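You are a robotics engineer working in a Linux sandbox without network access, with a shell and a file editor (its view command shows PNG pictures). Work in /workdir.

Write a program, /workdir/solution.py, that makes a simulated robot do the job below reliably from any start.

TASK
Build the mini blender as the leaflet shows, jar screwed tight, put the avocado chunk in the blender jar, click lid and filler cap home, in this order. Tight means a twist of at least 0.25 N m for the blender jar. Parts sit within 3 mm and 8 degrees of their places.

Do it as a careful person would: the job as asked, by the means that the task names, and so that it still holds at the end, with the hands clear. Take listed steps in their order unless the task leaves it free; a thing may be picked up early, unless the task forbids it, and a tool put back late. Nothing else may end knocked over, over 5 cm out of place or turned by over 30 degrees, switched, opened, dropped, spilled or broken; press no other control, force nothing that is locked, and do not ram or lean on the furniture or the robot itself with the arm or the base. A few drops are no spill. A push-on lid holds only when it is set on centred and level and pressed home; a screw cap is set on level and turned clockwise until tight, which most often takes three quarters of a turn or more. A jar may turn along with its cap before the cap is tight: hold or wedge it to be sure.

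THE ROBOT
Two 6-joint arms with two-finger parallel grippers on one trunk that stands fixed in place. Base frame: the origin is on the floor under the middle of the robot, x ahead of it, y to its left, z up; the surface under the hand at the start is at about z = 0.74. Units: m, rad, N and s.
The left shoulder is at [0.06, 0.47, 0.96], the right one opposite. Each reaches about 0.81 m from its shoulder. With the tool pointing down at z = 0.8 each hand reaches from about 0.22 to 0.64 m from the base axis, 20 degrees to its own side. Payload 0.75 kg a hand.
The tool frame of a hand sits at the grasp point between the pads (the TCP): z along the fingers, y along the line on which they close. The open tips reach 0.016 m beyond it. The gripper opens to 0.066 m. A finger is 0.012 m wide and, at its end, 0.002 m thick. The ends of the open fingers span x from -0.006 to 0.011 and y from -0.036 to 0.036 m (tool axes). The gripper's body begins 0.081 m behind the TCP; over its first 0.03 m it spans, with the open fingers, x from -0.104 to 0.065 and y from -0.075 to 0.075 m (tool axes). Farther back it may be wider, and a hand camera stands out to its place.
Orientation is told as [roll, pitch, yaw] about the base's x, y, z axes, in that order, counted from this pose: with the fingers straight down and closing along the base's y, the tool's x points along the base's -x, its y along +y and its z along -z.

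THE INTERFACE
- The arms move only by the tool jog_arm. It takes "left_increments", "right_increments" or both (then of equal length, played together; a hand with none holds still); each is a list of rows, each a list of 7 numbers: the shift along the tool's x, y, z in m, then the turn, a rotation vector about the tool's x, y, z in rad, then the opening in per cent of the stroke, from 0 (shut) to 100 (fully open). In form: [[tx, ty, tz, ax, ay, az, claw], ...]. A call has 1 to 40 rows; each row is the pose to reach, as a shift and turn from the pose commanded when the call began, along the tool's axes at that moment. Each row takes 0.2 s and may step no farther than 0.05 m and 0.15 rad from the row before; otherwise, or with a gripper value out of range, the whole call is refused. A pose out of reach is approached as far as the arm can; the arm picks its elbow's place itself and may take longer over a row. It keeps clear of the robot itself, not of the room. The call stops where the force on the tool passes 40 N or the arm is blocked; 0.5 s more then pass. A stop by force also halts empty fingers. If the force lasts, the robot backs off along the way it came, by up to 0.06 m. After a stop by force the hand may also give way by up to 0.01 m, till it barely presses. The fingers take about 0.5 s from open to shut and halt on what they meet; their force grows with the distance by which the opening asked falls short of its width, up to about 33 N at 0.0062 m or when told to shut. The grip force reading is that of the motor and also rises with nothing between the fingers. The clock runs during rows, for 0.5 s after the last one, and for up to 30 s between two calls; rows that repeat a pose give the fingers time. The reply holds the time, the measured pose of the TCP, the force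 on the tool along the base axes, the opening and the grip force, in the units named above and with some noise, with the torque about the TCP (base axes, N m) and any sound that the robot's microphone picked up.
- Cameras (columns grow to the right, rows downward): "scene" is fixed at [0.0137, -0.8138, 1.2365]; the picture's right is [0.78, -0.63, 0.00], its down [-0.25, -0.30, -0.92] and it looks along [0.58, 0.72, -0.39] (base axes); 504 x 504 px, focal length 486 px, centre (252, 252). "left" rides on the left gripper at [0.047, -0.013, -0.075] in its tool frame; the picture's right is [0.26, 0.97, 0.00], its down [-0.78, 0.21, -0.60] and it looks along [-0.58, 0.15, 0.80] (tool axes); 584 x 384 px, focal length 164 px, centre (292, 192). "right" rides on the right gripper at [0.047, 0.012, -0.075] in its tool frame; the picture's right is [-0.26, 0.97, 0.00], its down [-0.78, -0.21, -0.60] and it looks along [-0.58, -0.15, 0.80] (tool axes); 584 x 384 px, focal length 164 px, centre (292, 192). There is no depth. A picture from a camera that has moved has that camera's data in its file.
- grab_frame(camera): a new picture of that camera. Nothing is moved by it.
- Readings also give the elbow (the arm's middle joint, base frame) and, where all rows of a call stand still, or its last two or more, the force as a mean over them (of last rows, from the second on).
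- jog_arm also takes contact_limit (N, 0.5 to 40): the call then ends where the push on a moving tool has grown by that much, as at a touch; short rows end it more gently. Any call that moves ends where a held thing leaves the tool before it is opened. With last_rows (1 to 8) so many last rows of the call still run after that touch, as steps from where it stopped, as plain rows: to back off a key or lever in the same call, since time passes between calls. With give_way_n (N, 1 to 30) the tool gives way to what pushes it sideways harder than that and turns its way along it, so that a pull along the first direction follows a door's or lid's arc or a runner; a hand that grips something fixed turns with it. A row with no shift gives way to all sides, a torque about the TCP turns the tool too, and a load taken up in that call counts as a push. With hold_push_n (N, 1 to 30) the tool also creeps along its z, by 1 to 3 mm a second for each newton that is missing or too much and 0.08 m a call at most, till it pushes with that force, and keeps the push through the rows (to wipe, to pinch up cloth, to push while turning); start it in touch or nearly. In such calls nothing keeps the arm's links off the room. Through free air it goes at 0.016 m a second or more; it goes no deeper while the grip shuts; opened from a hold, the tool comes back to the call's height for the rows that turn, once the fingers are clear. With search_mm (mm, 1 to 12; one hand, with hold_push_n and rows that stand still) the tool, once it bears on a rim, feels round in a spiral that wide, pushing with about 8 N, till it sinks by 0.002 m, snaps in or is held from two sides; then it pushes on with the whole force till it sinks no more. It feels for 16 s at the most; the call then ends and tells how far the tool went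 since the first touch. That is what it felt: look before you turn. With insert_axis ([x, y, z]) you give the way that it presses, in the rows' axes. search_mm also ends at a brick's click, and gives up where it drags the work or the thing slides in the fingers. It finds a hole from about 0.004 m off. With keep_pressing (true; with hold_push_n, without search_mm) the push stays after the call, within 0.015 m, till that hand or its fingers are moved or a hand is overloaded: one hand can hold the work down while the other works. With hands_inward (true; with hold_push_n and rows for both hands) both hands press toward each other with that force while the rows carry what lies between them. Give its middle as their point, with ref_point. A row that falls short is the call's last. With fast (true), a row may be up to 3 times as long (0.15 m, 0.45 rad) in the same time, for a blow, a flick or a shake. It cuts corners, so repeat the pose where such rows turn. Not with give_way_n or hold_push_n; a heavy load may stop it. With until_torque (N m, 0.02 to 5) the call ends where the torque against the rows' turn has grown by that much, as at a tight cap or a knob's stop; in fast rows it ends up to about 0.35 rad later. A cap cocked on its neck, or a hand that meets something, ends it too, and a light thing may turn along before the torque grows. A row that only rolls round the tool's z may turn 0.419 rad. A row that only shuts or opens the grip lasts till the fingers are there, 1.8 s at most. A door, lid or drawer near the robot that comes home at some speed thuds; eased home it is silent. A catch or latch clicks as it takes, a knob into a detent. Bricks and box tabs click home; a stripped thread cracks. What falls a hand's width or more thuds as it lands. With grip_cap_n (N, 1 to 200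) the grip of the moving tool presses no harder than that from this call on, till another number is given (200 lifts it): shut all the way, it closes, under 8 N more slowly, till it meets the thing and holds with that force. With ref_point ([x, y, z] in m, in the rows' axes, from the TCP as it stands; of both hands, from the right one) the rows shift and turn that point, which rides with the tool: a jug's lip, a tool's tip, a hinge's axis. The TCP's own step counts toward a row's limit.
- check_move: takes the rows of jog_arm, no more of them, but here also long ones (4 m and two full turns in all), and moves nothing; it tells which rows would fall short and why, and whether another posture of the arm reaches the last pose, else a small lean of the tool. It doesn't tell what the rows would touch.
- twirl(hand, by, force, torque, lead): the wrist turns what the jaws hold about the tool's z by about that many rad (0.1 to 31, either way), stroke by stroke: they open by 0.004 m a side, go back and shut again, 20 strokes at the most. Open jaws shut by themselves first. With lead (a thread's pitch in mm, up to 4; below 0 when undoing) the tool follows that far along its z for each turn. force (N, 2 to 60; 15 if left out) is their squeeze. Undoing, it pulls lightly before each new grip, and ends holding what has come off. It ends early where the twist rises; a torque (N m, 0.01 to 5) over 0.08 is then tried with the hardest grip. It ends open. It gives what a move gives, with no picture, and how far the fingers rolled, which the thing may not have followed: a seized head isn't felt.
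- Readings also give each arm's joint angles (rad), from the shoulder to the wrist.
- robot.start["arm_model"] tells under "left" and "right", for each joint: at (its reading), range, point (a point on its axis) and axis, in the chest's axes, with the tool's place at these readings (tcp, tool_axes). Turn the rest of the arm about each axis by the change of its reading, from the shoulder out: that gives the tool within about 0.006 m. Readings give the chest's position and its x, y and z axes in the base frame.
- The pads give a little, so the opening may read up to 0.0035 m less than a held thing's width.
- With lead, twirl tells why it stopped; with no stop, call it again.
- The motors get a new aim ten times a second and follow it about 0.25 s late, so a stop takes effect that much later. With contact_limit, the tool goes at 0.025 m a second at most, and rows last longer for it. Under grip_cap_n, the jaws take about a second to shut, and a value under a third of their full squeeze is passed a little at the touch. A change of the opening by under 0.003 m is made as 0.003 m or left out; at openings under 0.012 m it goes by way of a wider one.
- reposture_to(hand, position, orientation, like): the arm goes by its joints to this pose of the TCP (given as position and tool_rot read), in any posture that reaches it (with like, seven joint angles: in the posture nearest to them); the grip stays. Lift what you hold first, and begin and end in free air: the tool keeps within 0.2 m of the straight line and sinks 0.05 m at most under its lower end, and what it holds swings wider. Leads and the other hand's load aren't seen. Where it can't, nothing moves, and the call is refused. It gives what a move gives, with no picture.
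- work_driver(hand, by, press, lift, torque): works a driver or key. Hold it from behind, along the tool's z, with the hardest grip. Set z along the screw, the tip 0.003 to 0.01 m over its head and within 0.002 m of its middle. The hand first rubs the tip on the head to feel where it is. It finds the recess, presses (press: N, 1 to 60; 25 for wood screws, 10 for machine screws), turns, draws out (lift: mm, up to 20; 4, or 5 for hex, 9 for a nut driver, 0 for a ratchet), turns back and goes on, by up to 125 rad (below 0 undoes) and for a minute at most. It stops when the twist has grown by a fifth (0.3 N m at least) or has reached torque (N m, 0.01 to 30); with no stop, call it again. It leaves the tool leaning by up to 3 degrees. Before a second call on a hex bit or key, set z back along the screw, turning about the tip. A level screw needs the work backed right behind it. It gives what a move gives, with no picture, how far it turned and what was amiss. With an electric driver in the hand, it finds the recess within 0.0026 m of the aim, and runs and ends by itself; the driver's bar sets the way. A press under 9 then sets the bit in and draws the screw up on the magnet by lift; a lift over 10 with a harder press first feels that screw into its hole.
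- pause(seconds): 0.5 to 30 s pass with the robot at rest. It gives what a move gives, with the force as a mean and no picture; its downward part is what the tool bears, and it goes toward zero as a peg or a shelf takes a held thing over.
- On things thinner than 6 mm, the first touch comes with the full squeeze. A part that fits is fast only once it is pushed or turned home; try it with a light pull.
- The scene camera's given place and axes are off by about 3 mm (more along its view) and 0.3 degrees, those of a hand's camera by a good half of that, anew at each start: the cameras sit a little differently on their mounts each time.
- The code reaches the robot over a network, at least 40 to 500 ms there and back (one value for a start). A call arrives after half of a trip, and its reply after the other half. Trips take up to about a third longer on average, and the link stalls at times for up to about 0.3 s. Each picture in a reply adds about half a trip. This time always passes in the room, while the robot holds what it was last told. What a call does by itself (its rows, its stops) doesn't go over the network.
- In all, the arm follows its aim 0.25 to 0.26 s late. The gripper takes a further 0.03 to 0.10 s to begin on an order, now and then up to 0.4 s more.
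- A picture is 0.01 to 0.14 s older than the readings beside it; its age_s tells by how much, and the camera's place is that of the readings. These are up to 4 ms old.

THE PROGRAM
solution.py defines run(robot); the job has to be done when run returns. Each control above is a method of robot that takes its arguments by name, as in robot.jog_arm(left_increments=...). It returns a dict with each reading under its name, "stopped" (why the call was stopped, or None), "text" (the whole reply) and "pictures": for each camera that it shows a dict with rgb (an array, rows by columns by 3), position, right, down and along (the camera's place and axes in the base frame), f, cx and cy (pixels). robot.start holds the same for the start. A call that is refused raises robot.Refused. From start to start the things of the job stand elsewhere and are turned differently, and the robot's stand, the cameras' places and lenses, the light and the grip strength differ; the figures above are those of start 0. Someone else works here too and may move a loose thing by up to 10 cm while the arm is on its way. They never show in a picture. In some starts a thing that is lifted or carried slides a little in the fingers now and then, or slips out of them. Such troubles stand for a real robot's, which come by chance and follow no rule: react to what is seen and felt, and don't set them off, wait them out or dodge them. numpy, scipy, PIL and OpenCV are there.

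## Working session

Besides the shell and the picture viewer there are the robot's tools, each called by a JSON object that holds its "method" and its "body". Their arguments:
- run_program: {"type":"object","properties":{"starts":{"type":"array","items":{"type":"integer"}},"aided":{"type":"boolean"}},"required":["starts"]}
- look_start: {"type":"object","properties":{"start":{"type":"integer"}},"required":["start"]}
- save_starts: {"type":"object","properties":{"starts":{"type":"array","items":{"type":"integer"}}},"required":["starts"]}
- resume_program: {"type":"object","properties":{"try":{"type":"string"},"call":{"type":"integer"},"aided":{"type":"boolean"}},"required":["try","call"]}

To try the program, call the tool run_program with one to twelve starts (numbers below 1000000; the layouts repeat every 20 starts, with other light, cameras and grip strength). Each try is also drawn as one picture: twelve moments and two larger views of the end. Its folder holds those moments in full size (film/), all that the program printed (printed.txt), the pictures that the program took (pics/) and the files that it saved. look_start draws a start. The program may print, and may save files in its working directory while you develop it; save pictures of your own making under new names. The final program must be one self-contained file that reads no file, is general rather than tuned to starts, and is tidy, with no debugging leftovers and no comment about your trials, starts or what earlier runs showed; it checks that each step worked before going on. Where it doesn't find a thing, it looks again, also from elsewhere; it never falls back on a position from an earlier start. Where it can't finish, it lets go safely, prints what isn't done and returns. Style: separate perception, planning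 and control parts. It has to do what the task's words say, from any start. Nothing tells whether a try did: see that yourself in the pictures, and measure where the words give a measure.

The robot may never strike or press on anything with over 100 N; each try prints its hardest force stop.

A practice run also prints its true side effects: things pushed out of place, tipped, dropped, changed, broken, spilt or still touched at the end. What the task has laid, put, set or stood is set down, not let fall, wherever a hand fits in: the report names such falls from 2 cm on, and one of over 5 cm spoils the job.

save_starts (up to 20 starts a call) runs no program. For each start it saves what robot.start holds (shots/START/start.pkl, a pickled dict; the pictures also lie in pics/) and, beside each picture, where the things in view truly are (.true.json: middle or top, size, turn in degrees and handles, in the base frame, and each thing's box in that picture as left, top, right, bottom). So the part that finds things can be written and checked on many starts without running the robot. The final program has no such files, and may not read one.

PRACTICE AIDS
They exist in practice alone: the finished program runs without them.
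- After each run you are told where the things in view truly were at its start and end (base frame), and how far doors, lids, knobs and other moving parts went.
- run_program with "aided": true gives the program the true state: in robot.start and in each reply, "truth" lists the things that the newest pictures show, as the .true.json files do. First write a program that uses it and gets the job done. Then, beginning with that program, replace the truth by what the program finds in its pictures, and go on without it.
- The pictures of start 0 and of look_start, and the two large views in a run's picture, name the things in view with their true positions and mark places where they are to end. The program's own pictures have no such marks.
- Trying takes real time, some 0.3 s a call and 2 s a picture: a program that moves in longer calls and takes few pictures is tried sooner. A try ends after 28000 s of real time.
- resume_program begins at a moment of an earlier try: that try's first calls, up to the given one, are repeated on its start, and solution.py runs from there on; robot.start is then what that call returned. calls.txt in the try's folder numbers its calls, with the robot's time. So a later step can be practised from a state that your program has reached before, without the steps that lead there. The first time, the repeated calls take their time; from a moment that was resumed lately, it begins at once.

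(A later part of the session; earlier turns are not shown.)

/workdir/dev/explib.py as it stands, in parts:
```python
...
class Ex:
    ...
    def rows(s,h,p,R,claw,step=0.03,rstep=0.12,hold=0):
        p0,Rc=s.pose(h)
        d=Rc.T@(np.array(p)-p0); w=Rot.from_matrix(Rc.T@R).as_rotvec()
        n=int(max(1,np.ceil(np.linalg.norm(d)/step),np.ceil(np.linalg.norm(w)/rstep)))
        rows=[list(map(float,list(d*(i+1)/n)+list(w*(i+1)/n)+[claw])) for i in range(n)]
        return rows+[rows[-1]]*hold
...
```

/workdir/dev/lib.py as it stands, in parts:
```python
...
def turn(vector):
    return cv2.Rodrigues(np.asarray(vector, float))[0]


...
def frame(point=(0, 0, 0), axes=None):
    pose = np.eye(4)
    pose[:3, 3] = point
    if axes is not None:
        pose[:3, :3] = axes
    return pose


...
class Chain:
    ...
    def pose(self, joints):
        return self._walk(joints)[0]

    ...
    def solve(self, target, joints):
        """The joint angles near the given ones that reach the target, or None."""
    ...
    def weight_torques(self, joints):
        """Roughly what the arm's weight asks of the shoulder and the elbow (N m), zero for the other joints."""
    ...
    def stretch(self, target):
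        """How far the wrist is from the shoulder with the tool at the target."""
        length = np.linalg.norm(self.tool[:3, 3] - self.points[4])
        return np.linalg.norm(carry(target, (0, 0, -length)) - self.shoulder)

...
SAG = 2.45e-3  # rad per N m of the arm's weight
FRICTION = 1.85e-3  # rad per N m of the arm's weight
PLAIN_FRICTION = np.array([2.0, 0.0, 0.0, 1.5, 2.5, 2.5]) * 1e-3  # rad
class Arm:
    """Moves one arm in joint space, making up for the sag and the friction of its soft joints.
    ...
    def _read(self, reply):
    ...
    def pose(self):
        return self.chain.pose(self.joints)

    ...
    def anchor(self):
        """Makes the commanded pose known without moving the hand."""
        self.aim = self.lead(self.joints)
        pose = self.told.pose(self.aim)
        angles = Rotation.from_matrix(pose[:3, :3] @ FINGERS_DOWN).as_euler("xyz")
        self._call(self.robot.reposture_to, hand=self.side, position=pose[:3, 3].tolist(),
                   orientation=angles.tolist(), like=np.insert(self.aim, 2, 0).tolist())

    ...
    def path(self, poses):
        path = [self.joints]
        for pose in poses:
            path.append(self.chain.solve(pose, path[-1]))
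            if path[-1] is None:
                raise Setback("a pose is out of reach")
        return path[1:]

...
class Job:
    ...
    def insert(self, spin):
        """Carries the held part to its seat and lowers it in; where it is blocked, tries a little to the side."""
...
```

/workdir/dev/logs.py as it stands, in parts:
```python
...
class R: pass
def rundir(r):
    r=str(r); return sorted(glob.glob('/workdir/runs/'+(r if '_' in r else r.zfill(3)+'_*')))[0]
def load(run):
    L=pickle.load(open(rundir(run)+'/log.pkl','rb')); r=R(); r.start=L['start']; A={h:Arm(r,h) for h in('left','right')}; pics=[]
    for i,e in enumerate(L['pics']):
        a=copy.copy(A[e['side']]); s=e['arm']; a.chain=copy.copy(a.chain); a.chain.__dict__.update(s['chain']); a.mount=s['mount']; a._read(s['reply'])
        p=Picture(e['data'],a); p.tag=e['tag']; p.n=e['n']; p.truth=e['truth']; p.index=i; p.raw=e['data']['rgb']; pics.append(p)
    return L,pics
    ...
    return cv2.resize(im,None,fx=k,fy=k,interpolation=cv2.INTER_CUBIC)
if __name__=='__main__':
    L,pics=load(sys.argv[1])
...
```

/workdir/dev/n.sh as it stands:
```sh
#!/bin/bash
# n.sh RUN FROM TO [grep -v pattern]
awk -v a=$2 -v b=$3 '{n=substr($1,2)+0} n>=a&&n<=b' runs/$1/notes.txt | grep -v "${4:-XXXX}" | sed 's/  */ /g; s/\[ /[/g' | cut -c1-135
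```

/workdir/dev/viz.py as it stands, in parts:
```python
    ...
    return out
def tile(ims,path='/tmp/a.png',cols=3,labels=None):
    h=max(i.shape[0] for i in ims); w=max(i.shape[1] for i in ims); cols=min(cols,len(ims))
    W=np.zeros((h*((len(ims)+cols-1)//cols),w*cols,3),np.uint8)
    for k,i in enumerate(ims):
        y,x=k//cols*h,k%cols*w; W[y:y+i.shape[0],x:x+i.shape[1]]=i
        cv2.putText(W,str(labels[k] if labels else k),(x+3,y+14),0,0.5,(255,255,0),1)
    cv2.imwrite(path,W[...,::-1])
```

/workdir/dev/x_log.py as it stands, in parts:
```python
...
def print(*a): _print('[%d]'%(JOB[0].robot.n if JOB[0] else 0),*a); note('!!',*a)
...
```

```bash
cd /workdir && dev/n.sh 028_start7 320 493; echo; dev/n.sh 028_start9 330 500; echo;  dev/n.sh 028_start18 160 260
```

```text
[322] lower [0.8 -1.5 6.3] F10 w5.1
[323] heard: snap
[323] press 20 z 124.5 F23
[329] stack #60 beater 0.65 0.53 [0.1 0.4 0.3] on [0.7 -0.3 105.4] err [-1.2 0.6 1.7] 0 tilt 1/9
[329] ===== Fit the blender jar t=531
[329] plan right tilt 5 roll 4 room 12 [45.]
[333] see #61 blender jar 0.87 [-2.1 -1.3 -0.2] err [-2.1 -1.3 -0.2] -0 tilt 1/0
[341] pinched #63 0.68 [-0.6 -3.6 1. 1.9 -0. 0.8] err [-1. -2.9 1. ] -0 tilt 1/2
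[344] stack #64 jar collar 0.68 0.55 [1. -1.3 0.3] on [-0.2 -0.3 72.1] err [-1.1 -1.5 3.2] -0 tilt 0/0
[346] stack #65 jar collar 0.66 0.51 [0.1 -0.1 -0.2] on [0.6 -0.4 71.9] err [0.1 -2.5 2.9] -2 tilt 1/0
[352] unsettled [-1.6 -1.4 0.8]
[360] slide #66 [-1.5 1. ] w1.9 err [-0.5 -2.6 4. ] 0 tilt 0/0
[360] entered False [0.9 -0.9 4. ] err [-0.5 -2.6 4. ] 0 tilt 0/0
[362] stack #67 jar collar 0.68 0.41 [-0.2 0.1 -0. ] on [-0. -1.6 72. ] err [-1.9 -5.1 -17.1] -2 tilt 1/1
[372] entered False [-0.5 -2.3 14.5] err [-0.8 -3. 3.5] 0 tilt 1/2
[374] stack #69 jar collar 0.66 0.57 [-0. 0.3 0.3] on [0.3 0.2 72.1] err [-1.3 1. -19.8] -2 tilt 1/1
[387] entered False [1.4 -0.5 3.8] err [0.7 -2. 3.8] 1 tilt 0/0
[389] stack #71 jar collar 0.66 0.35 [0.2 -0.2 -0.1] on [0.3 -0.4 72. ] err [1.8 -3.1 -18. ] 1 tilt 1/1
[395] entered False [-2.3 -4.5 15. ] err [0.2 -3.3 4. ] 1 tilt 1/2
[397] stack #73 jar collar 0.66 0.35 [-0. 0. -0.1] on [0.7 -0.3 72. ] err [0.3 -2. -21.1] -6 tilt 1/1
[408] slide #74 [-1. 2.] w1.6 err [-0.5 -3.1 3.5] 0 tilt 1/2
[408] entered False [1.5 -0.4 14.5] err [-0.5 -3.1 3.5] 0 tilt 1/2
[412] pinched #75 0.52 [2.1 -0.5 -0. 0. 1. 0.2] err [-2.9 -2.9 1.3] 0 tilt 1/1
[416] stack #76 jar collar 0.68 0.58 [-0.1 0.2 0.4] on [-0.2 0.3 72.1] err [0.2 2. -18.6] -0 tilt 1/1
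[428] entered False [1.7 -1.5 3.8] err [0.5 -3.1 3.8] 1 tilt 0/0
[428] !! Fit the blender jar: it does not go in.
[438] plan right tilt 5 roll 4 room 12 [45.]
[441] see #78 blender jar 0.29 [-0.5 0.9 0.2] err [0. -2.1 -30.5] 2 tilt 0/0
[441] FIND blender jar
[445] plan right tilt 5 roll 4 room 12 [45.]
[448] see #81 blender jar 0.76 [-2. -1.5 0.1] err [-2. -1.5 0.1] -0 tilt 1/0
[455] pinched #83 0.24 [-3.9 3.5 -1. -1.9 -2.4 -0.8] err [-1. 9.9 26.9] 2 tilt 4/9
[458] slide #84 [9. 0.] w1.1 err [-8.7 8.5 23.1] 2 tilt 1/15
[458] stack #84 jar collar 0.47 0.24 [-0. 0.4 0.1] on [-0.3 0.3 72. ] err [-26.1 25.4 -17.5] 4 tilt 1/15
[461] pinched #85 0.24 [-4.4 3.5 -0.9 -1.8 -3. -2.1] err [1.1 13.3 19.7] 4 tilt 4/11
[465] slide #86 [-4.5 2. ] w1.1 err [-5. 3. 24.1] 1 tilt 1/10
[465] stack #86 jar collar 0.50 0.24 [0.3 -0.3 0.2] on [0. 0.3 72. ] err [-11.7 17.1 -15.2] -0 tilt 1/10
[471] unsettled [13.5 -11.3 11.4]
[477] slide #87 [-10.5 -3. ] w1.1 err [12.1 1.9 18.4] 2 tilt 4/5
[477] entered False [30.2 -14.6 33.4] err [12.1 1.9 18.4] 2 tilt 4/5
[481] pinched #88 0.20 [-2.4 1. -0.6 -0.9 -1.6 0.7] err [4.2 7.6 26.6] 0 tilt 2/9
[485] slide #89 [0. -12.] w1.6 err [-9.8 41.2 43.2] -1 tilt 11/33
[485] stack #89 jar collar 0.44 0.24 [0.1 0.1 0.2] on [-0.5 0.2 72. ] err [-43.1 51.2 2.9] 3 tilt 1/33
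[486] stopped: stopped in row 3 (right hand): the held thing left the tool; the commanded pose is now the measured one
[487] !! Fit the blender jar: it slipped out of the fingers.
[490] !! Fit the blender jar: no arm can both take it and fit it.
[492] ===== Clear the hands t=768
[493] !! Not done: Fit the blender jar; Screw the jar tight; Put the avocado chunk in; Fit the jar lid; Fit the filler cap.
[493] cpu 36

[331] stack #64 jar collar 0.63 0.44 [-1.4 0.1 -0.9] on [-1.3 -0.4 72. ] err [-1.9 0. 1.4] -7 tilt 0/0
[333] stack #65 jar collar 0.61 0.47 [-0. 0. -0.8] on [-0.6 -1.3 72. ] err [-1.5 -1.1 0.6] -8 tilt 1/0
[339] unsettled [0.3 0.3 -1.5]
[345] entered False [-0.7 0.3 5.4] err [0.4 1.6 1.4] 1 tilt 1/1
[347] stack #67 jar collar 0.63 0.48 [0.1 0.4 -0. ] on [-0.4 -0.9 72. ] err [-1.1 -0.6 0.6] -8 tilt 1/0
[357] slide #68 [-0.5 2. ] w2.7 err [1. 1.2 2.1] 1 tilt 1/1
[357] entered False [-0.5 -0.6 5.1] err [1. 1.2 2.1] 1 tilt 1/1
[361] pinched #69 0.67 [-0.5 -0.7 0.3 0.4 -0.2 -0.1] err [2.5 2.3 1.5] 1 tilt 0/1
[365] slide #70 [0. 7.] w2.2 err [-9.4 -0.9 5.4] -4 tilt 7/1
[365] stack #70 jar collar 0.66 0.50 [0.3 -0. 0.2] on [-0.4 -0.6 72.1] err [-0.8 -0.5 0.8] -2 tilt 1/0
[371] unsettled [-0.9 -1.1 -1.4]
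[377] slide #71 [-6. 11.] w2.4 err [-9.1 -2.3 8.4] -5 tilt 4/5
[377] entered False [-2.2 -3.4 15.4] err [-9.1 -2.3 8.4] -5 tilt 4/5
[381] pinched #72 0.18 [-2.1 0.2 0.6 0. -1. -1.3] err [-1.8 -1.6 8.6] -3 tilt 1/9
[385] stack #73 jar collar 0.64 0.49 [-0.6 0.2 0.4] on [-0.7 -0.5 72.1] err [-0.8 -0.4 1.3] 2 tilt 1/0
[391] slide #74 [-2. 1.] w2.2 err [-7.3 -2.4 10.9] -4 tilt 1/8
[391] entered False [-2.3 -0.5 18.9] err [-7.3 -2.4 10.9] -4 tilt 1/8
[393] stack #75 jar collar 0.68 0.52 [0.1 0.1 0.5] on [-0.5 -0.1 72.2] err [-1.5 -1. 1.9] 4 tilt 1/0
[399] slide #76 [-1.5 2. ] w2.2 err [-7.7 -2.3 9.2] -5 tilt 1/8
[399] entered False [0.5 1.1 18.2] err [-7.7 -2.3 9.2] -5 tilt 1/8
[403] pinched #77 0.17 [-3.1 -2.1 1.3 0.9 -2. -2.1] err [-0.3 -3.1 9.1] -4 tilt 3/10
[407] stack #78 jar collar 0.67 0.51 [0.2 -0.1 0.1] on [-0.5 -0.2 72.2] err [-1.3 -1.2 2. ] 4 tilt 1/0
[415] slide #79 [-3. 3.] w2.2 err [-9.8 -3.3 12.5] -5 tilt 3/8
[415] entered False [-0.5 -3.6 20.5] err [-9.8 -3.3 12.5] -5 tilt 3/8
[415] !! Fit the blender jar: it does not go in.
[423] MOVED blender jar [0.465, -0.21, 0.803] -> [0.479, -0.209, 0.799] yaw -79.0 -93.0 tilt 0
[426] plan right tilt 5 roll 4 room 12 [345.]
[429] see #80 blender jar 0.04 [2.2 3.1 0.1] err [-12.4 -1.4 0.1] 9 tilt 0/0
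[429] FIND blender jar
[433] plan right tilt 5 roll -6 room 12 [345.]
[435] see #83 blender jar 0.77 [3. 2.8 -0.2] err [3. 2.8 -0.2] 1 tilt 0/0
[445] pinched #85 0.62 [-0.4 -2.7 0.5 1.6 -0.2 0.5] err [3.8 1.7 0.8] 1 tilt 1/2
[448] stack #86 jar collar 0.64 0.46 [0.3 0.1 -0.5] on [-0.5 -0.3 72.1] err [-1.1 -1.1 1.3] -2 tilt 1/0
[450] stack #87 jar collar 0.57 0.38 [-0.2 -0.2 -0.5] on [-0.9 -0.3 71.9] err [-1.8 -1.4 0.7] -6 tilt 1/0
[456] unsettled [-0.5 -0.4 0.2]
[464] slide #88 [-1.5 0. ] w2.7 err [0.6 0.8 0.9] 1 tilt 0/1
[464] entered True [1. -1. 1.9] err [0.6 0.8 0.9] 1 tilt 0/1
[470] stack #89 blender jar 0.50 0.32 [0.4 0.4 0.6] on [0.9 0.8 103.5] err [1.2 1.6 1.4] -0 tilt 2/0
[470] ===== Screw the jar tight t=691
[477] stack #90 blender jar 0.60 0.56 [0.7 -0.2 1.4] on [0.4 -0.1 103.2] err [1.9 0.4 2.5] -0 tilt 1/0
[484] unsettled [0.6 -0.2 5.4]
[492] lower [1.1 0.3 5.7] F14 w51.0
[493] press 9 z 200.1 F17

[169] lower [-0.5 0.3 2.2] F13 w11.8
[170] press 20 z 44.1 F22
[171] press 26 z 43.9 F27
[172] heard: snap
[172] press 31 z 42.9 F35
[178] stack #34 speed knob 0.75 0.84 [-0. -0.2 -0.1] on [-79.3 -0.2 26.2] err [0.7 -1.6 1.6] -2 tilt 2/0
[178] ===== Fit the jar collar t=319
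[178] plan left tilt 0 roll 30 room 12 [0.]
[183] see #35 jar collar 0.77 [0.8 -0.2 -0.1] err [0.8 -0.2 -0.1] 0 tilt 0/0
[192] stopped: stopped in row 10 (left hand): the held thing left the tool; the commanded pose is now the measured one
[192] heard: thud
[193] !! Fit the jar collar: it slipped out of the fingers.
[196] plan left tilt 0 roll 100 room 0 [180.]
[199] see #37 jar collar 0.05 [-1.1 0.7 -0.1] err [-59.6 -142.1 -104.6] -46 tilt 0/0
[199] FIND jar collar
[205] plan left tilt 0 roll 30 room 12 [0.]
[208] see #40 jar collar 0.04 [0. -0.7 -0. ] err [0. -0.7 -0. ] -0 tilt 0/0
[208] FIND jar collar
[212] plan left tilt 0 roll 30 room 12 [0.]
[215] see #43 jar collar 0.04 [1.1 -1.1 0. ] err [1.1 -1.1 0. ] -0 tilt 0/0
[215] FIND jar collar
[219] plan left tilt 0 roll 30 room 12 [0.]
[222] see #46 jar collar 0.04 [-1.1 -0.4 -0. ] err [-1.1 -0.4 -0. ] -0 tilt 0/0
[222] FIND jar collar
[226] !! Fit the jar collar: the jar collar is not where it seems to be.
[228] plan left tilt 0 roll 30 room 12 [0.]
[231] see #49 jar collar 0.04 [0.8 -0.9 0. ] err [0.8 -0.9 0. ] -0 tilt 0/0
[231] FIND jar collar
[235] plan left tilt 0 roll 30 room 12 [0.]
[238] see #52 jar collar 0.05 [-0.1 -0.5 -0. ] err [-0.1 -0.5 -0. ] -0 tilt 0/0
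[238] FIND jar collar
[242] plan left tilt 0 roll 30 room 12 [0.]
[245] see #55 jar collar 0.05 [-0.9 0.2 -0. ] err [-0.9 0.2 -0. ] -0 tilt 0/0
[245] FIND jar collar
[249] plan left tilt 0 roll 30 room 12 [0.]
[252] see #58 jar collar 0.06 [-0.5 -0.7 -0. ] err [-0.5 -0.7 -0. ] -0 tilt 0/0
[252] FIND jar collar
[256] !! Fit the jar collar: the jar collar is not where it seems to be.
[258] ===== Clear the hands t=457
[260] !! Not done: Fit the jar collar; Fit the spindle plate; Fit the sealing ring; Fit the beater; Fit the blender jar; Screw the jar 
[260] cpu 19
```

View /workdir/runs/028_start18/film.png

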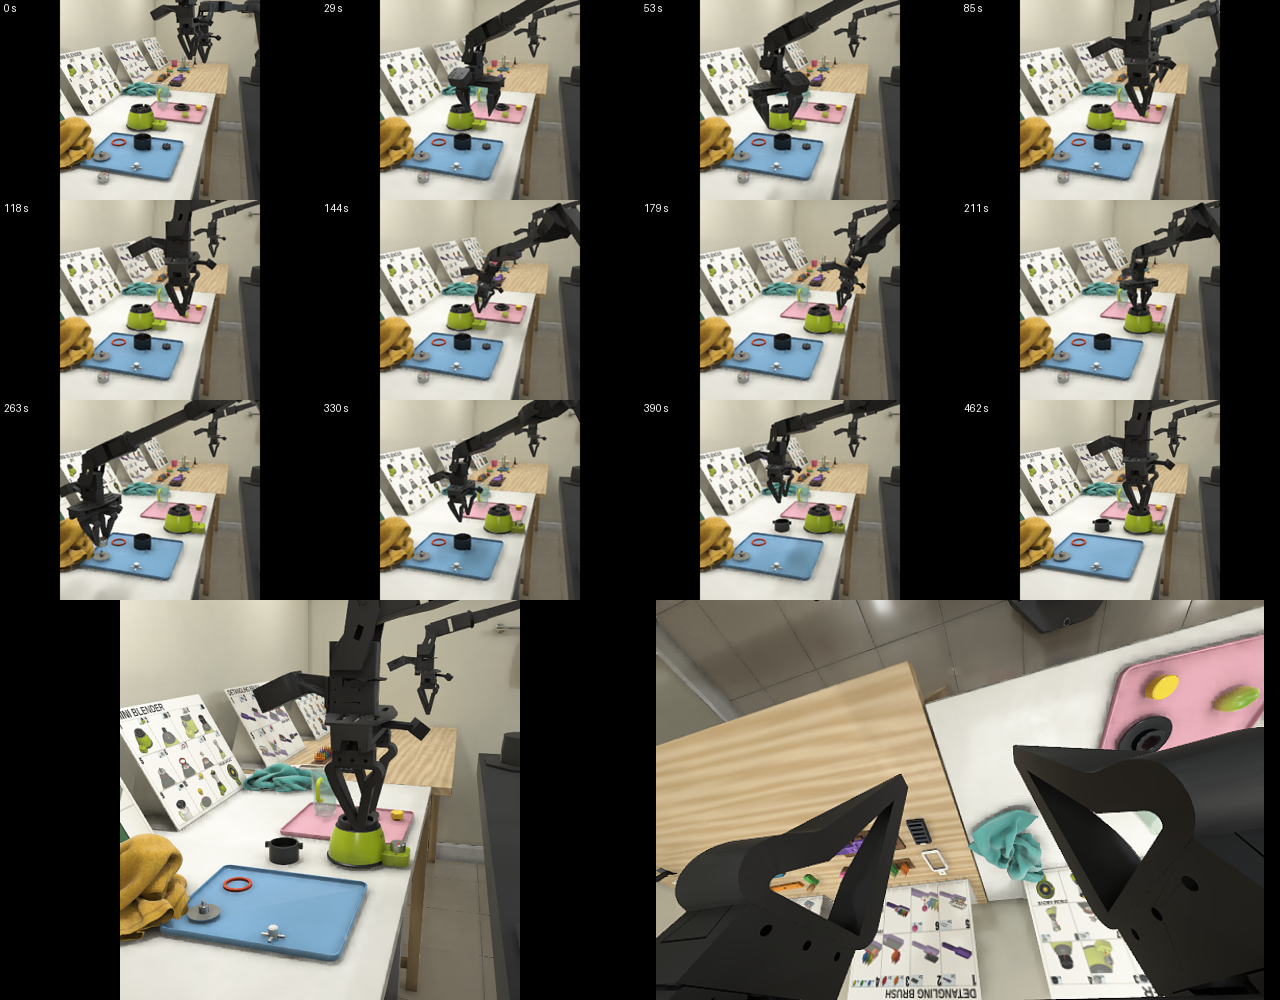

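```bash
cd /workdir && cat dev/calls.py; cat > dev/c.py <<'EOF'
import sys; sys.path.insert(0,'/workdir/dev')
from logs import *
L=pickle.load(open(rundir(sys.argv[1])+'/log.pkl','rb')); a,b=int(sys.argv[2]),int(sys.argv[3]); side=sys.argv[4] if len(sys.argv)>4 else None
for n,tag,k,kw,rep in L['calls']:
    if a<=n<=b:
        s=side or ('left' if 'left_increments' in kw or kw.get('hand')=='left' or kw.get('camera')=='left' else 'right'); rows=kw.get(s+'_increments')
        print(n,k[:4],s[0],len(rows) if rows else '', 'c%.1f'%(rows[-1][6]*.66) if rows else '','t%.1f'%rep['time_s'],1000*np.array(rep[s+'_position']),'w%.1f g%.0f'%(1000*rep[s+'_gripper_width'],rep[s+'_finger_force']),np.array(rep.get(s+'_mean force',rep[s+'_wrist_force'])).round(),str(rep['stopped'] or '')[:70])
EOF
python3 dev/c.py 028_start2 246 260; python3 dev/c.py 028_start18 186 194;  python3 dev/c.py 028_start4 433 444
```

```text
import sys; sys.path.insert(0,'/workdir/dev')
from logs import *
L,pics=load(sys.argv[1]); a,b=map(int,sys.argv[2:4]); name=sys.argv[4] if len(sys.argv)>4 else None
for n,tag,k,kw,rep in L['calls']:
    if not a<=n<=b: continue
    if k=='grab_frame':
        t=[p.truth.get(name) for p in pics if p.n==n]
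        if t and t[0]: t=t[0]; print(n,'pic',t['centre'],t['yaw'],t['tilt'],t['foot_top_z'])
        continue
    h='left' if 'left_increments' in kw or kw.get('hand')=='left' else 'right'
    print(n,h[0],rep['time_s'],rep[h+'_gripper_width'],rep[h+'_finger_force'],rep[h+'_position'],rep.get(h+'_mean force',rep[h+'_wrist_force']),rep[h+'_torque'],rep['stopped'] or '')
186 jog_ l 2 c66.0 t337.6 [502.5 245.4 799.4] w65.8 g0 [ 4. -1. -2.] 
187 jog_ l 9 c66.0 t340.0 [503.7 244.  775.1] w65.8 g0 [-3.  1.  2.] 
188 jog_ l 3 c0.0 t341.5 [504.3 243.3 775. ] w57.2 g33 [-3.  2.  1.] Traceback (most recent call last):
  File "/workdir/dev/c.py", line 7, in <module>
    print(n,k[:4],s[0],len(rows) if rows else '', 'c%.1f'%(rows[-1][6]*.66) if rows else '','t%.1f'%rep['time_s'],1000*np.array(rep[s+'_position']),'w%.1f g%.0f'%(1000*rep[s+'_gripper_width'],rep[s+'_finger_force']),np.array(rep.get(s+'_mean force',rep[s+'_wrist_force'])).round(),str(rep['stopped'] or '')[:70])
                                                                                                    ~~~^^^^^^^^^^
KeyError: 'time_s'
Traceback (most recent call last):
  File "/workdir/dev/c.py", line 7, in <module>
    print(n,k[:4],s[0],len(rows) if rows else '', 'c%.1f'%(rows[-1][6]*.66) if rows else '','t%.1f'%rep['time_s'],1000*np.array(rep[s+'_position']),'w%.1f g%.0f'%(1000*rep[s+'_gripper_width'],rep[s+'_finger_force']),np.array(rep.get(s+'_mean force',rep[s+'_wrist_force'])).round(),str(rep['stopped'] or '')[:70])
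                                                                                                    ~~~^^^^^^^^^^
KeyError: 'time_s'
Traceback (most recent call last):
  File "/workdir/dev/c.py", line 7, in <module>
    print(n,k[:4],s[0],len(rows) if rows else '', 'c%.1f'%(rows[-1][6]*.66) if rows else '','t%.1f'%rep['time_s'],1000*np.array(rep[s+'_position']),'w%.1f g%.0f'%(1000*rep[s+'_gripper_width'],rep[s+'_finger_force']),np.array(rep.get(s+'_mean force',rep[s+'_wrist_force'])).round(),str(rep['stopped'] or '')[:70])
                                                                                                    ~~~^^^^^^^^^^
KeyError: 'time_s'
```

```bash
cd /workdir && sed -i 's/if a<=n<=b:/if a<=n<=b and "time_s" in rep:/' dev/c.py; python3 dev/c.py 028_start2 246 260; echo; python3 dev/c.py 028_start18 186 194; echo;  python3 dev/c.py 028_start4 433 444; grep -h "left the tool" runs/*/notes.txt | wc -l; grep "left the tool" runs/*/notes.txt | cut -c1-110
```

```text
247 jog_ l 5 c33.5 t462.9 [367.  -39.1 872.3] w30.9 g0 [ 0. -0.  2.] 
249 jog_ l 2 c33.5 t464.9 [367.4 -39.4 869.1] w30.9 g0 [-1.  1.  1.] 
250 jog_ l 2 c33.5 t466.2 [367.4 -38.7 867.6] w30.9 g0 [ 1. -2. -2.] 
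251 jog_ l 2 c33.5 t467.4 [368.2 -39.6 871.5] w30.9 g0 [ 3. -6. -0.] 
252 jog_ l 2 c33.5 t468.5 [366.3 -38.1 866. ] w30.9 g0 [-2.  3. -0.] 
253 jog_ l 2 c33.5 t469.8 [368.1 -41.  872.6] w30.9 g0 [ 1. -1. -2.] 
254 jog_ l 2 c33.5 t471.0 [365.7 -38.2 867.3] w30.9 g0 [ 1. -1.  1.] 
255 jog_ l 4 c33.5 t472.6 [367.1 -39.7 862.5] w31.5 g0 [ 0. -0.  2.] 
256 jog_ l 4 c33.5 t474.2 [366.6 -39.  857.4] w31.5 g0 [ 1. -1.  2.] 
257 jog_ l 3 c33.5 t475.6 [367.6 -41.3 856. ] w31.5 g0 [-3.  5.  1.] 
258 jog_ l 4 c33.5 t477.2 [367.6 -40.9 852.2] w32.5 g0 [-1.  2.  5.] 
259 jog_ l 3 c24.0 t478.6 [366.9 -40.  851.2] w22.4 g0 [-1.  1.  4.] 
260 repo l   t479.6 [366.9 -40.  851.3] w22.4 g0 [ 0. -0.  1.] 

186 jog_ l 2 c66.0 t337.6 [502.5 245.4 799.4] w65.8 g0 [ 4. -1. -2.] 
187 jog_ l 9 c66.0 t340.0 [503.7 244.  775.1] w65.8 g0 [-3.  1.  2.] 
188 jog_ l 3 c0.0 t341.5 [504.3 243.3 775. ] w57.2 g33 [-3.  2.  1.] 
190 jog_ l 6 c0.0 t343.7 [504.9 242.8 804.6] w57.2 g33 [-1.  0. -3.] 
191 jog_ l 6 c0.0 t345.6 [505.6 242.6 874.9] w57.2 g33 [-1.  0. -2.] 
192 jog_ l 15 c0.0 t348.6 [443.9  96.1 878.2] w0.0 g23 [-2.  2. -1.] stopped in row 10 (left hand): the held thing left the tool; the comma
193 repo l   t349.5 [443.8  96.  878.3] w0.0 g23 [ 2. -2. -1.] 
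194 jog_ l 3 c66.0 t351.2 [443.   96.  878.1] w66.0 g0 [ 0. -0. -1.] 

434 jog_ r 6 c0.0 t734.4 [ 316.3 -169.5  798.9] w28.6 g5 [ 0. -0. -3.] 
435 jog_ r 12 c0.0 t737.6 [ 314.8 -168.4  995.2] w28.6 g5 [ 0.  0. -1.] 
436 jog_ r 14 c0.0 t741.1 [356.4 -11.2 995. ] w28.6 g5 [-4. -5. -2.] 
437 jog_ r 3 c0.0 t742.4 [358.5  -8.2 986.4] w28.6 g4 [-3. -4. -1.] 
439 jog_ r 6 c0.0 t745.4 [357.8  -8.9 966.7] w28.6 g5 [4. 7. 0.] 
440 jog_ r 10 c0.0 t748.1 [358.1  -8.3 932.9] w28.6 g4 [2. 0. 1.] 
441 jog_ r 6 c34.6 t750.1 [358.3  -8.3 932.9] w31.3 g0 [ 0. -0.  4.] 
442 jog_ r 11 c34.6 t753.0 [358.   -9.  984.3] w31.5 g0 [-2. -6. -5.] 
443 jog_ r 3 c66.0 t759.6 [357.9  -9.5 982.9] w31.5 g0 [ 1.  2. -1.] 
5
runs/024_start0/notes.txt:[174] stopped: stopped in row 9 (left hand): the held thing left the tool; the comma
runs/027_start6/notes.txt:[202] stopped: stopped in row 5 (left hand): the held thing left the tool; the comma
runs/027_start6/notes.txt:[363] stopped: stopped in row 19 (left hand): the held thing left the tool; the comm
runs/028_start18/notes.txt:[192] stopped: stopped in row 10 (left hand): the held thing left the tool; the com
runs/028_start7/notes.txt:[486] stopped: stopped in row 3 (right hand): the held thing left the tool; the comm
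```

```bash
cd /workdir && cat > dev/j.py <<'EOF'
import sys; sys.path.insert(0,'/workdir/dev')
from logs import *
def replay(run):
    """yields n, arm side, aim (joints), joints for each jog call"""
    L=pickle.load(open(rundir(run)+'/log.pkl','rb')); r=R(); r.start=L['start']; A={h:Arm(r,h) for h in('left','right')}; out=[]
    for n,tag,k,kw,rep in L['calls']:
        if 'time_s' not in rep: continue
        s='left' if 'left_increments' in kw or kw.get('hand')=='left' else 'right'; a=A[s]; before=a.joints.copy(); last=a.aim
        if k=='reposture_to': a.aim=np.delete(kw['like'],2)
        else:
            base=a.told.pose(a.aim); aims=[]
            for row in kw[s+'_increments']:
                a.aim=a.told.solve(base@frame(row[:3],turn(row[3:6])),a.aim); aims.append(a.aim)
        a._read(rep); out.append(dict(n=n,tag=tag,k=k,side=s,aim=a.aim.copy(),last=last,before=before,joints=a.joints.copy(),rows=len(kw.get(s+'_increments',[])),force=a.force,stopped=rep['stopped'],tq=a.told.weight_torques(a.joints),pose=a.told.pose(a.joints),width=a.width,arm=a))
    return out
if __name__=='__main__':
    for e in replay(sys.argv[1]):
        if int(sys.argv[2])<=e['n']<=int(sys.argv[3]):
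            print(e['n'],e['rows'],'daim',1000*(e['aim']-e['last']),'dq',1000*(e['joints']-e['before']),'lag',1000*(e['aim']+SAG*e['tq']-e['joints']),1000*e['pose'][:3,3])
    print(e['tq'])
EOF
python3 dev/j.py 028_start2 245 258 | sed 's/  */ /g; s/\[ /[/g'; python3 dev/j.py 028_start7 345 360| sed 's/  */ /g; s/\[ /[/g'
```

```text
245 3 daim [-2. -36.4 19.9 -1.5 -9.8 -5.6] dq [-0.4 -1.8 6.9 0.5 -1.4 -6.4] lag [0.1 -18.1 8.1 -1.9 -3.7 -1. ] [366.6 -39. 890.3]
247 5 daim [0.6 48.6 35. -0.9 -47.3 8.2] dq [-0.6 14.1 33.4 0. -46.4 2.4] lag [1.3 16.5 9.7 -2.7 -4.6 4.8] [367.1 -39.1 872.4]
249 2 daim [2.1 2.9 3.8 0. -5.4 -0.6] dq [-0.3 5.2 1.2 -0.1 -4.4 2.3] lag [3.6 14.2 12.3 -2.6 -5.6 1.9] [367.3 -39.1 869. ]
250 2 daim [0.6 -38.8 2.7 -0.8 -2.7 -2.2] dq [0.7 0.3 4.3 -3.3 -2.7 -1.4] lag [3.4 -24.9 10.6 -0.1 -5.5 1.1] [367.2 -38.6 867.5]
251 2 daim [0.4 -1.7 1.6 3.1 -2. 2.6] dq [0. -7. 0.9 -0. -4.3 1.3] lag [3.8 -19.7 11.4 3.1 -3.2 2.4] [367.9 -39.6 871.5]
252 2 daim [0.3 37.2 0.6 0.2 2.3 -2.4] dq [0.8 -0. 18. 0.6 -9.8 0.2] lag [3.3 17.5 -6.1 2.6 8.9 -0.2] [366.1 -37.9 865.9]
253 2 daim [-1.9 -38.8 -12.1 -1.4 -1.4 0.1] dq [-0.2 -0.6 -19.5 1. 6.4 1.8] lag [1.7 -20.6 1.4 0.2 1. -1.9] [367.9 -40.9 872.5]
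254 2 daim [2. 38.5 13. -1.5 3. -2.5] dq [0.7 0.5 16. 0.5 -2.9 -4.1] lag [3. 17.4 -1.7 -1.7 6.9 -0.2] [365.8 -38.3 867.1]
255 4 daim [-2. 6.4 11.5 -0.3 -22.7 5.7] dq [-0.1 5.4 5.7 -2. -17.7 0.2] lag [1.2 18.4 4.2 -0. 1.8 5.3] [367. -39.4 862.5]
256 4 daim [2. 3.7 6.5 3. -10.2 0. ] dq [0.1 2.7 11.9 0. -13.1 0. ] lag [3.1 19.4 -1.3 3. 4.7 5.3] [366.6 -38.9 857.4]
257 3 daim [-0. 3.9 -9.1 -0. -10. 0. ] dq [0.3 7.4 -8.7 0.7 -4.7 0. ] lag [2.9 16. -1.7 2.3 -0.6 5.3] [367.6 -41. 856. ]
258 4 daim [-2. 4.1 21. -1.5 -9.9 0. ] dq [-0.5 -0.8 15.4 1.1 -17.3 2. ] lag [1.4 20.8 3.9 -0.4 6.8 3.3] [367.4 -40.6 852. ]
[0. 3.5 3.9 0. 0. 0. ]
345 4 daim [-7.9 -40.5 83.4 -2. -65.8 -19.4] dq [-1.9 -7.9 63.5 -1.6 -57.1 -16.6] lag [-4.3 -19. 11.6 1.8 -6.7 -4.7] [387.4 -57.1 978. ]
347 2 daim [-3.6 35.2 10.1 -0.4 -9. -4.3] dq [-5.1 1.9 15.2 -2. -13.9 -8.6] lag [-2.8 14.3 6.6 3.4 -1.8 -0.4] [389.7 -59.1 972.4]
348 2 daim [1.9 -35.6 3.3 1.8 -3.6 5.2] dq [0.1 -0. -0.4 0.2 1.5 10.4] lag [-1. -21.3 10.3 5.1 -6.9 -5.6] [389.5 -59.2 972.5]
349 2 daim [0. -1. 0.8 0.5 -1.3 -5.6] dq [0.1 -7.5 5.2 1.3 -8.3 -7.1] lag [-1.1 -14.9 5.9 4.3 0.1 -4.1] [389.6 -58.6 975. ]
350 2 daim [-0. 33.1 -13.9 0.3 4.2 2.3] dq [0.2 -0.4 1.8 1.7 -3.8 -0.2] lag [-1.3 18.7 -9.7 2.8 8. -1.6] [389.6 -58. 974.7]
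351 2 daim [-0. 0.8 -0.6 -1.6 0.9 -0. ] dq [-0.2 9.2 -12.5 0.5 11.9 1.3] lag [-1.2 10.4 2.2 0.8 -3. -2.9] [389.7 -57.9 973.6]
352 2 daim [-0.1 -30.3 9.1 -1.3 5.8 0.5] dq [-0.1 -10.9 16.1 -0.2 -1.8 -0.1] lag [-1.1 -9.1 -4.8 -0.4 4.6 -2.3] [387.8 -60.1 974.5]
353 4 daim [0.1 31.1 15. -0.4 -20.3 -4.1] dq [0.3 10.9 7.1 -0.3 -8.8 -1.2] lag [-1.4 11.3 3.1 -0.5 -6.9 -5.3] [388. -59.7 966.7]
354 4 daim [-2. -32.8 12.6 0. -13. -1.5] dq [-0.2 -5.2 8.6 -2.8 -9.7 -2. ] lag [-3.2 -16.3 7.1 2.3 -10.2 -4.8] [388.6 -60. 966.7]
355 4 daim [2. 33.8 12.2 3. -12.8 -1.5] dq [0.2 8.5 8.7 -0.2 -14. 0.6] lag [-1.4 9. 10.6 5.5 -8.9 -6.8] [389.3 -59.2 959.6]
356 3 daim [-2. -32.3 11.9 0.1 -12.6 -1.4] dq [-1.8 -2.9 11.4 5.7 -19.8 -5.4] lag [-1.7 -20.4 11.1 -0.1 -1.7 -2.9] [390.3 -57.9 958. ]
357 4 daim [4. 1.1 11.5 -2.9 -12.5 1.1] dq [1.3 -6.2 18.5 -0.6 -17.6 0.3] lag [1. -13.2 4.1 -2.5 3.4 -2.1] [389.6 -57.8 955.7]
358 4 daim [-2. 34.5 11.1 0.1 -12.3 -3.9] dq [-3.4 -0.7 5.4 0.2 -6.3 -4.2] lag [2.5 21.9 9.9 -2.5 -2.6 -1.8] [391.1 -58.9 954.4]
359 3 daim [-3.5 3.5 3.2 -3.5 2.8 -0.1] dq [0.1 -0.6 1.7 -0. -2.1 -1.5] lag [-1.1 26.1 11.4 -6. 2.3 -0.4] [391.1 -58.8 954.2]
[0. 3.5 3.9 0. 0. 0. ]
```

```bash
cd /workdir && cat > /tmp/s.py <<'EOF'
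import sys; sys.path.insert(0,'/workdir/dev')
from j import *
import matplotlib; matplotlib.use('Agg'); import matplotlib.pyplot as plt
fig,ax=plt.subplots(4,6,figsize=(20,13))
for row,(run,side) in enumerate([('028_start9','left'),('028_start9','right'),('028_start7','left'),('028_start7','right')]):
    E=[e for e in replay(run) if e['side']==side and e['k']=='jog_arm' and not e['stopped'] and abs(e['force'][2])<6]
    for j in range(6):
        dq=np.array([1000*(e['joints'][j]-e['before'][j]) for e in E]); lag=np.array([1000*(e['aim'][j]+SAG*e['tq'][j]-e['joints'][j]) for e in E])
        small=np.array([e['rows']==2 for e in E]); x=np.arcsinh(dq/2)
        ax[row,j].scatter(x[~small],lag[~small],s=8); ax[row,j].scatter(x[small],lag[small],s=8,c='r'); ax[row,j].grid(); ax[row,j].set_title('%s %s j%d'%(run[-6:],side,j)); ax[row,j].set_ylim(np.array([-1,1])*(30 if j==1 else 16))
plt.tight_layout(); plt.savefig('/tmp/a.png',dpi=70)
EOF
python3 /tmp/s.py
```

```text
Traceback (most recent call last):
  File "/tmp/s.py", line 3, in <module>
    import matplotlib; matplotlib.use('Agg'); import matplotlib.pyplot as plt
    ^^^^^^^^^^^^^^^^^
ModuleNotFoundError: No module named 'matplotlib'
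```

```bash
cd /workdir && cat >> dev/viz.py <<'EOF'
def scatter(series,xl,yl,size=(260,220),label='',grid=(1,5)):
    im=np.full((size[1],size[0],3),255,np.uint8); X=lambda x:int((x-xl[0])/(xl[1]-xl[0])*size[0]); Y=lambda y:int((yl[1]-y)/(yl[1]-yl[0])*size[1])
    for x in np.arange(np.ceil(xl[0]/grid[0])*grid[0],xl[1],grid[0]): cv2.line(im,(X(x),0),(X(x),size[1]),(120,)*3 if abs(x)<1e-9 else (225,)*3)
    for y in np.arange(np.ceil(yl[0]/grid[1])*grid[1],yl[1],grid[1]): cv2.line(im,(0,Y(y)),(size[0],Y(y)),(120,)*3 if abs(y)<1e-9 else (225,)*3)
    for (x,y),c in zip(series,[(0,0,255),(255,0,0),(0,160,0),(0,0,0),(200,0,200)]):
        for a,b in zip(x,y): cv2.circle(im,(X(a),Y(b)),1,c,-1)
    cv2.rectangle(im,(0,0),(size[0]-1,size[1]-1),(0,0,0)); cv2.putText(im,label,(30,14),0,0.45,(0,0,0),1); return im
EOF
cat > /tmp/s.py <<'EOF'
import sys; sys.path.insert(0,'/workdir/dev')
from j import *
ims=[]
for row,(run,side) in enumerate([('028_start9','left'),('028_start9','right'),('028_start7','left'),('028_start7','right')]):
    E=[e for e in replay(run) if e['side']==side and e['k']=='jog_arm' and not e['stopped'] and abs(e['force'][2])<6]
    for j in range(6):
        dq=np.array([1000*(e['joints'][j]-e['before'][j]) for e in E]); lag=np.array([1000*(e['aim'][j]+SAG*e['tq'][j]-e['joints'][j]) for e in E])
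        small=np.array([e['rows']==2 for e in E]); x=np.arcsinh(dq/2)
        ims.append(scatter([(x[~small],lag[~small]),(x[small],lag[small])],(-6,6),np.array([-1,1])*(30 if j==1 else 16),label='%s %s j%d'%(run[-6:],side,j)))
tile(ims,cols=6,labels=['']*24)
EOF
python3 /tmp/s.py
```

```text
(no output)
```

View /tmp/a.png

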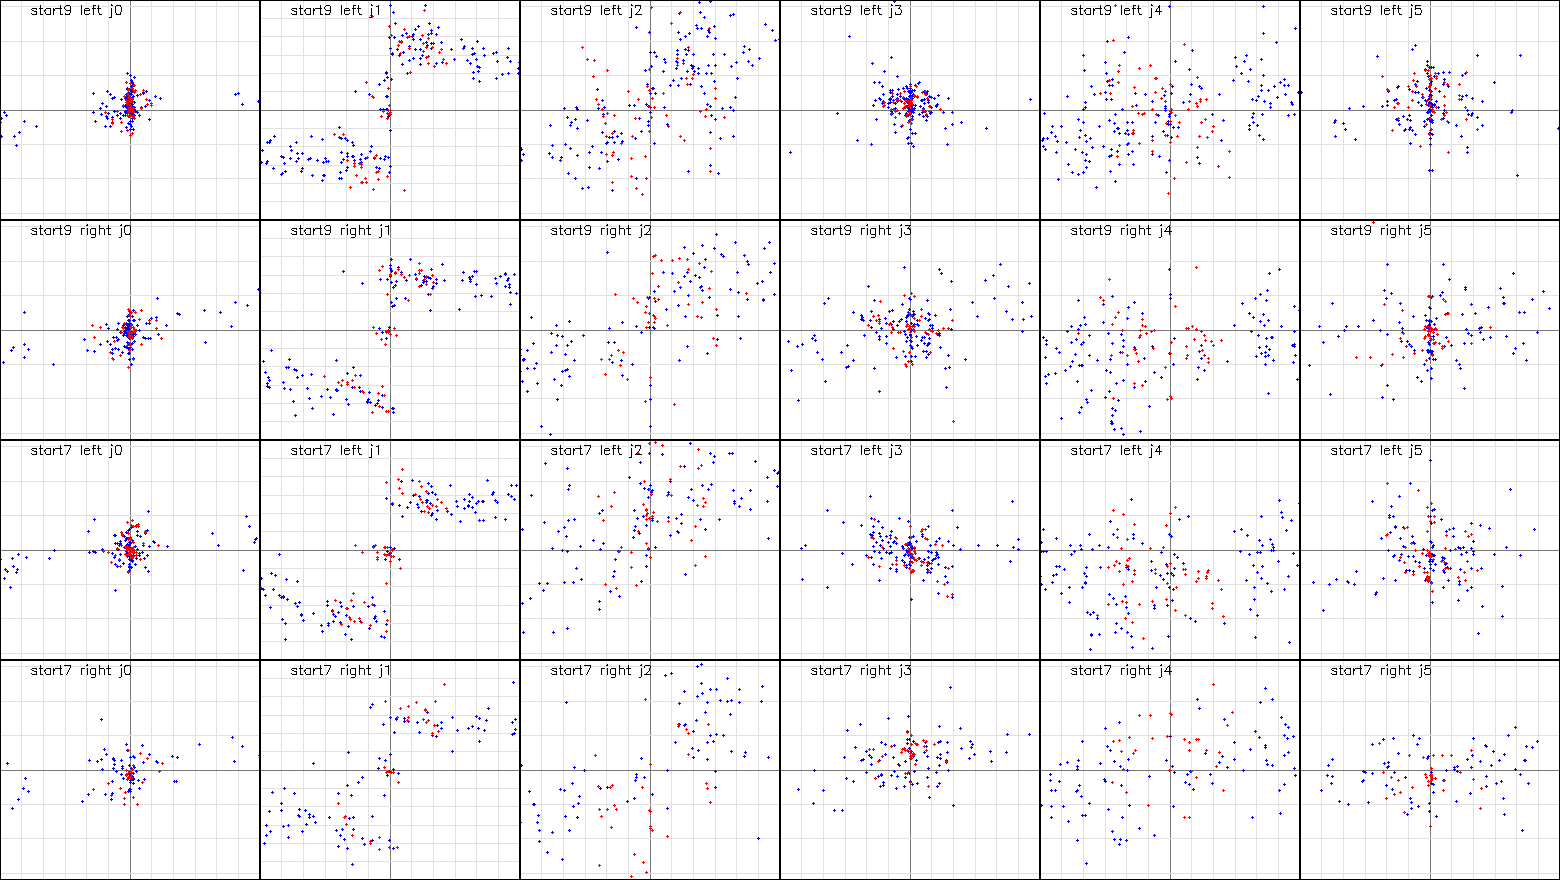

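```bash
cd /workdir && cat > /tmp/s.py <<'EOF'
import sys; sys.path.insert(0,'/workdir/dev')
from j import *
ims=[]
for row,(run,side) in enumerate([('028_start9','left'),('028_start9','right'),('028_start7','left')]):
    E=[e for e in replay(run) if e['side']==side and e['k']=='jog_arm' and not e['stopped'] and abs(e['force'][2])<6]
    dq=np.array([1000*(e['joints']-e['before']) for e in E]); lag=np.array([1000*(e['aim']+SAG*e['tq']-e['joints']) for e in E]); tq=np.array([e['tq'] for e in E]); q=np.array([e['joints'] for e in E]); da=np.array([1000*(e['aim']-e['last']) for e in E])
    res=lag-1000*np.sign(dq)*(FRICTION*abs(tq)+PLAIN_FRICTION); mv=(abs(dq[:,2])>1.5)&(abs(dq[:,4])>1.5); n=np.array([e['n'] for e in E]); st=np.array([e['arm'].told.stretch(e['pose']) for e in E])
    ims.append(scatter([(res[mv,2],res[mv,4])],(-15,15),(-15,15),label='j2 vs j4',grid=(5,5)))
    m2=mv&(abs(dq[:,1])>1.5); ims.append(scatter([(res[m2,1],res[m2,4])],(-15,15),(-15,15),label='j1 vs j4',grid=(5,5)))
    ims.append(scatter([(lag[:,1],lag[:,4])],(-30,30),(-15,15),label='lag1 vs lag4',grid=(5,5)))
    ims.append(scatter([(st[mv],res[mv,2])],(0.4,0.61),(-15,15),label='stretch vs j2',grid=(0.05,5)))
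    ims.append(scatter([(n[mv],res[mv,4])],(0,700),(-15,15),label='n vs j4',grid=(100,5)))
    ims.append(scatter([(da[:,4]/50,dq[:,4]/50-da[:,4]/50)],(-1,1),(-.3,.3),label='da4 vs dq4-da4',grid=(.1,.1)))
    X=np.c_[np.sign(dq[:,4]),lag[:,1],lag[:,2],np.ones(len(E))]; c=np.linalg.lstsq(X[mv],lag[mv,4],rcond=None)[0]; print(c.round(2).tolist(),np.std(lag[mv,4]),np.std(lag[mv,4]-X[mv]@c))
tile(ims,cols=6,labels=['']*24)
EOF
python3 /tmp/s.py; python3 - <<'EOF'
import pickle
L=pickle.load(open('/workdir/runs/028_start2/log.pkl','rb'))
for n,tag,k,kw,rep in L['calls']:
    if n in(251,252,253): print(rep['left_joint angles'],rep['left_position'],rep['left_tool_rot']); print(kw['left_increments'][-1]); print(rep['text'][:300])
EOF
```

```text
[-0.61, 0.03, -0.55, 0.4] 5.482677057462916 3.1219458759469214
[-1.1, -0.01, -0.57, -0.91] 5.036676778877583 2.8297215661301913
[-1.33, 0.01, -0.5, -0.25] 5.1092128433561985 3.3319540066728885
[1.03, 0.859, 0.0, 0.853, -0.005, 1.267, 0.026] [0.3682, -0.0396, 0.8715] [0.001, -0.164, -1.004]
[-0.00021658519695316736, -0.0008096814629627858, -0.0005079142826120986, 0.0030888945436243977, -0.001970885142120934, -0.0031525690934633616, 50.75757575757576]
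time_s: 467.4
left_position: [0.3682, -0.0396, 0.8715]
left_tool_rot: [0.001, -0.164, -1.004]
left_wrist_force: [3.2, -5.7, -0.1]
left_torque: [0.06, 0.02, -0.04]
left_gripper_width: 0.0309
left_finger_force: 0.0
left_joint angles: [1.03, 0.859, 0.0, 0.853, -0.005, 1.267, 0.026]
left_elbow: [0.1971,
[1.03, 0.859, 0.0, 0.871, -0.005, 1.257, 0.026] [0.3663, -0.0381, 0.866] [0.0, -0.155, -1.004]
[0.007952302431858072, -5.2262172512529403e-05, 0.021318878555517062, -0.0008799451391485292, 0.040088014945508864, 0.0027544690734827, 50.75757575757576]
time_s: 468.5
left_position: [0.3663, -0.0381, 0.866]
left_tool_rot: [0.0, -0.155, -1.004]
left_wrist_force: [-1.7, 2.7, -0.3]
left_torque: [-0.06, -0.09, -0.01]
left_gripper_width: 0.0309
left_finger_force: 0.0
left_joint angles: [1.03, 0.859, 0.0, 0.871, -0.005, 1.257, 0.026]
left_elbow: [0.1971, 
[1.03, 0.859, 0.0, 0.852, -0.003, 1.264, 0.028] [0.3681, -0.041, 0.8726] [0.0, -0.17, -1.002]
[-0.010389057369140087, 0.0011794988969497378, -0.02597269616338238, -0.0003478337393836965, -0.05232778810921897, -0.0016277474579908546, 50.75757575757576]
time_s: 469.8
left_position: [0.3681, -0.041, 0.8726]
left_tool_rot: [0.0, -0.17, -1.002]
left_wrist_force: [0.9, -1.0, -1.5]
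left_torque: [-0.07, -0.07, 0.03]
left_gripper_width: 0.0309
left_finger_force: 0.1
left_joint angles: [1.03, 0.859, 0.0, 0.852, -0.003, 1.264, 0.028]
left_elbow: [0.1971, 0.
```

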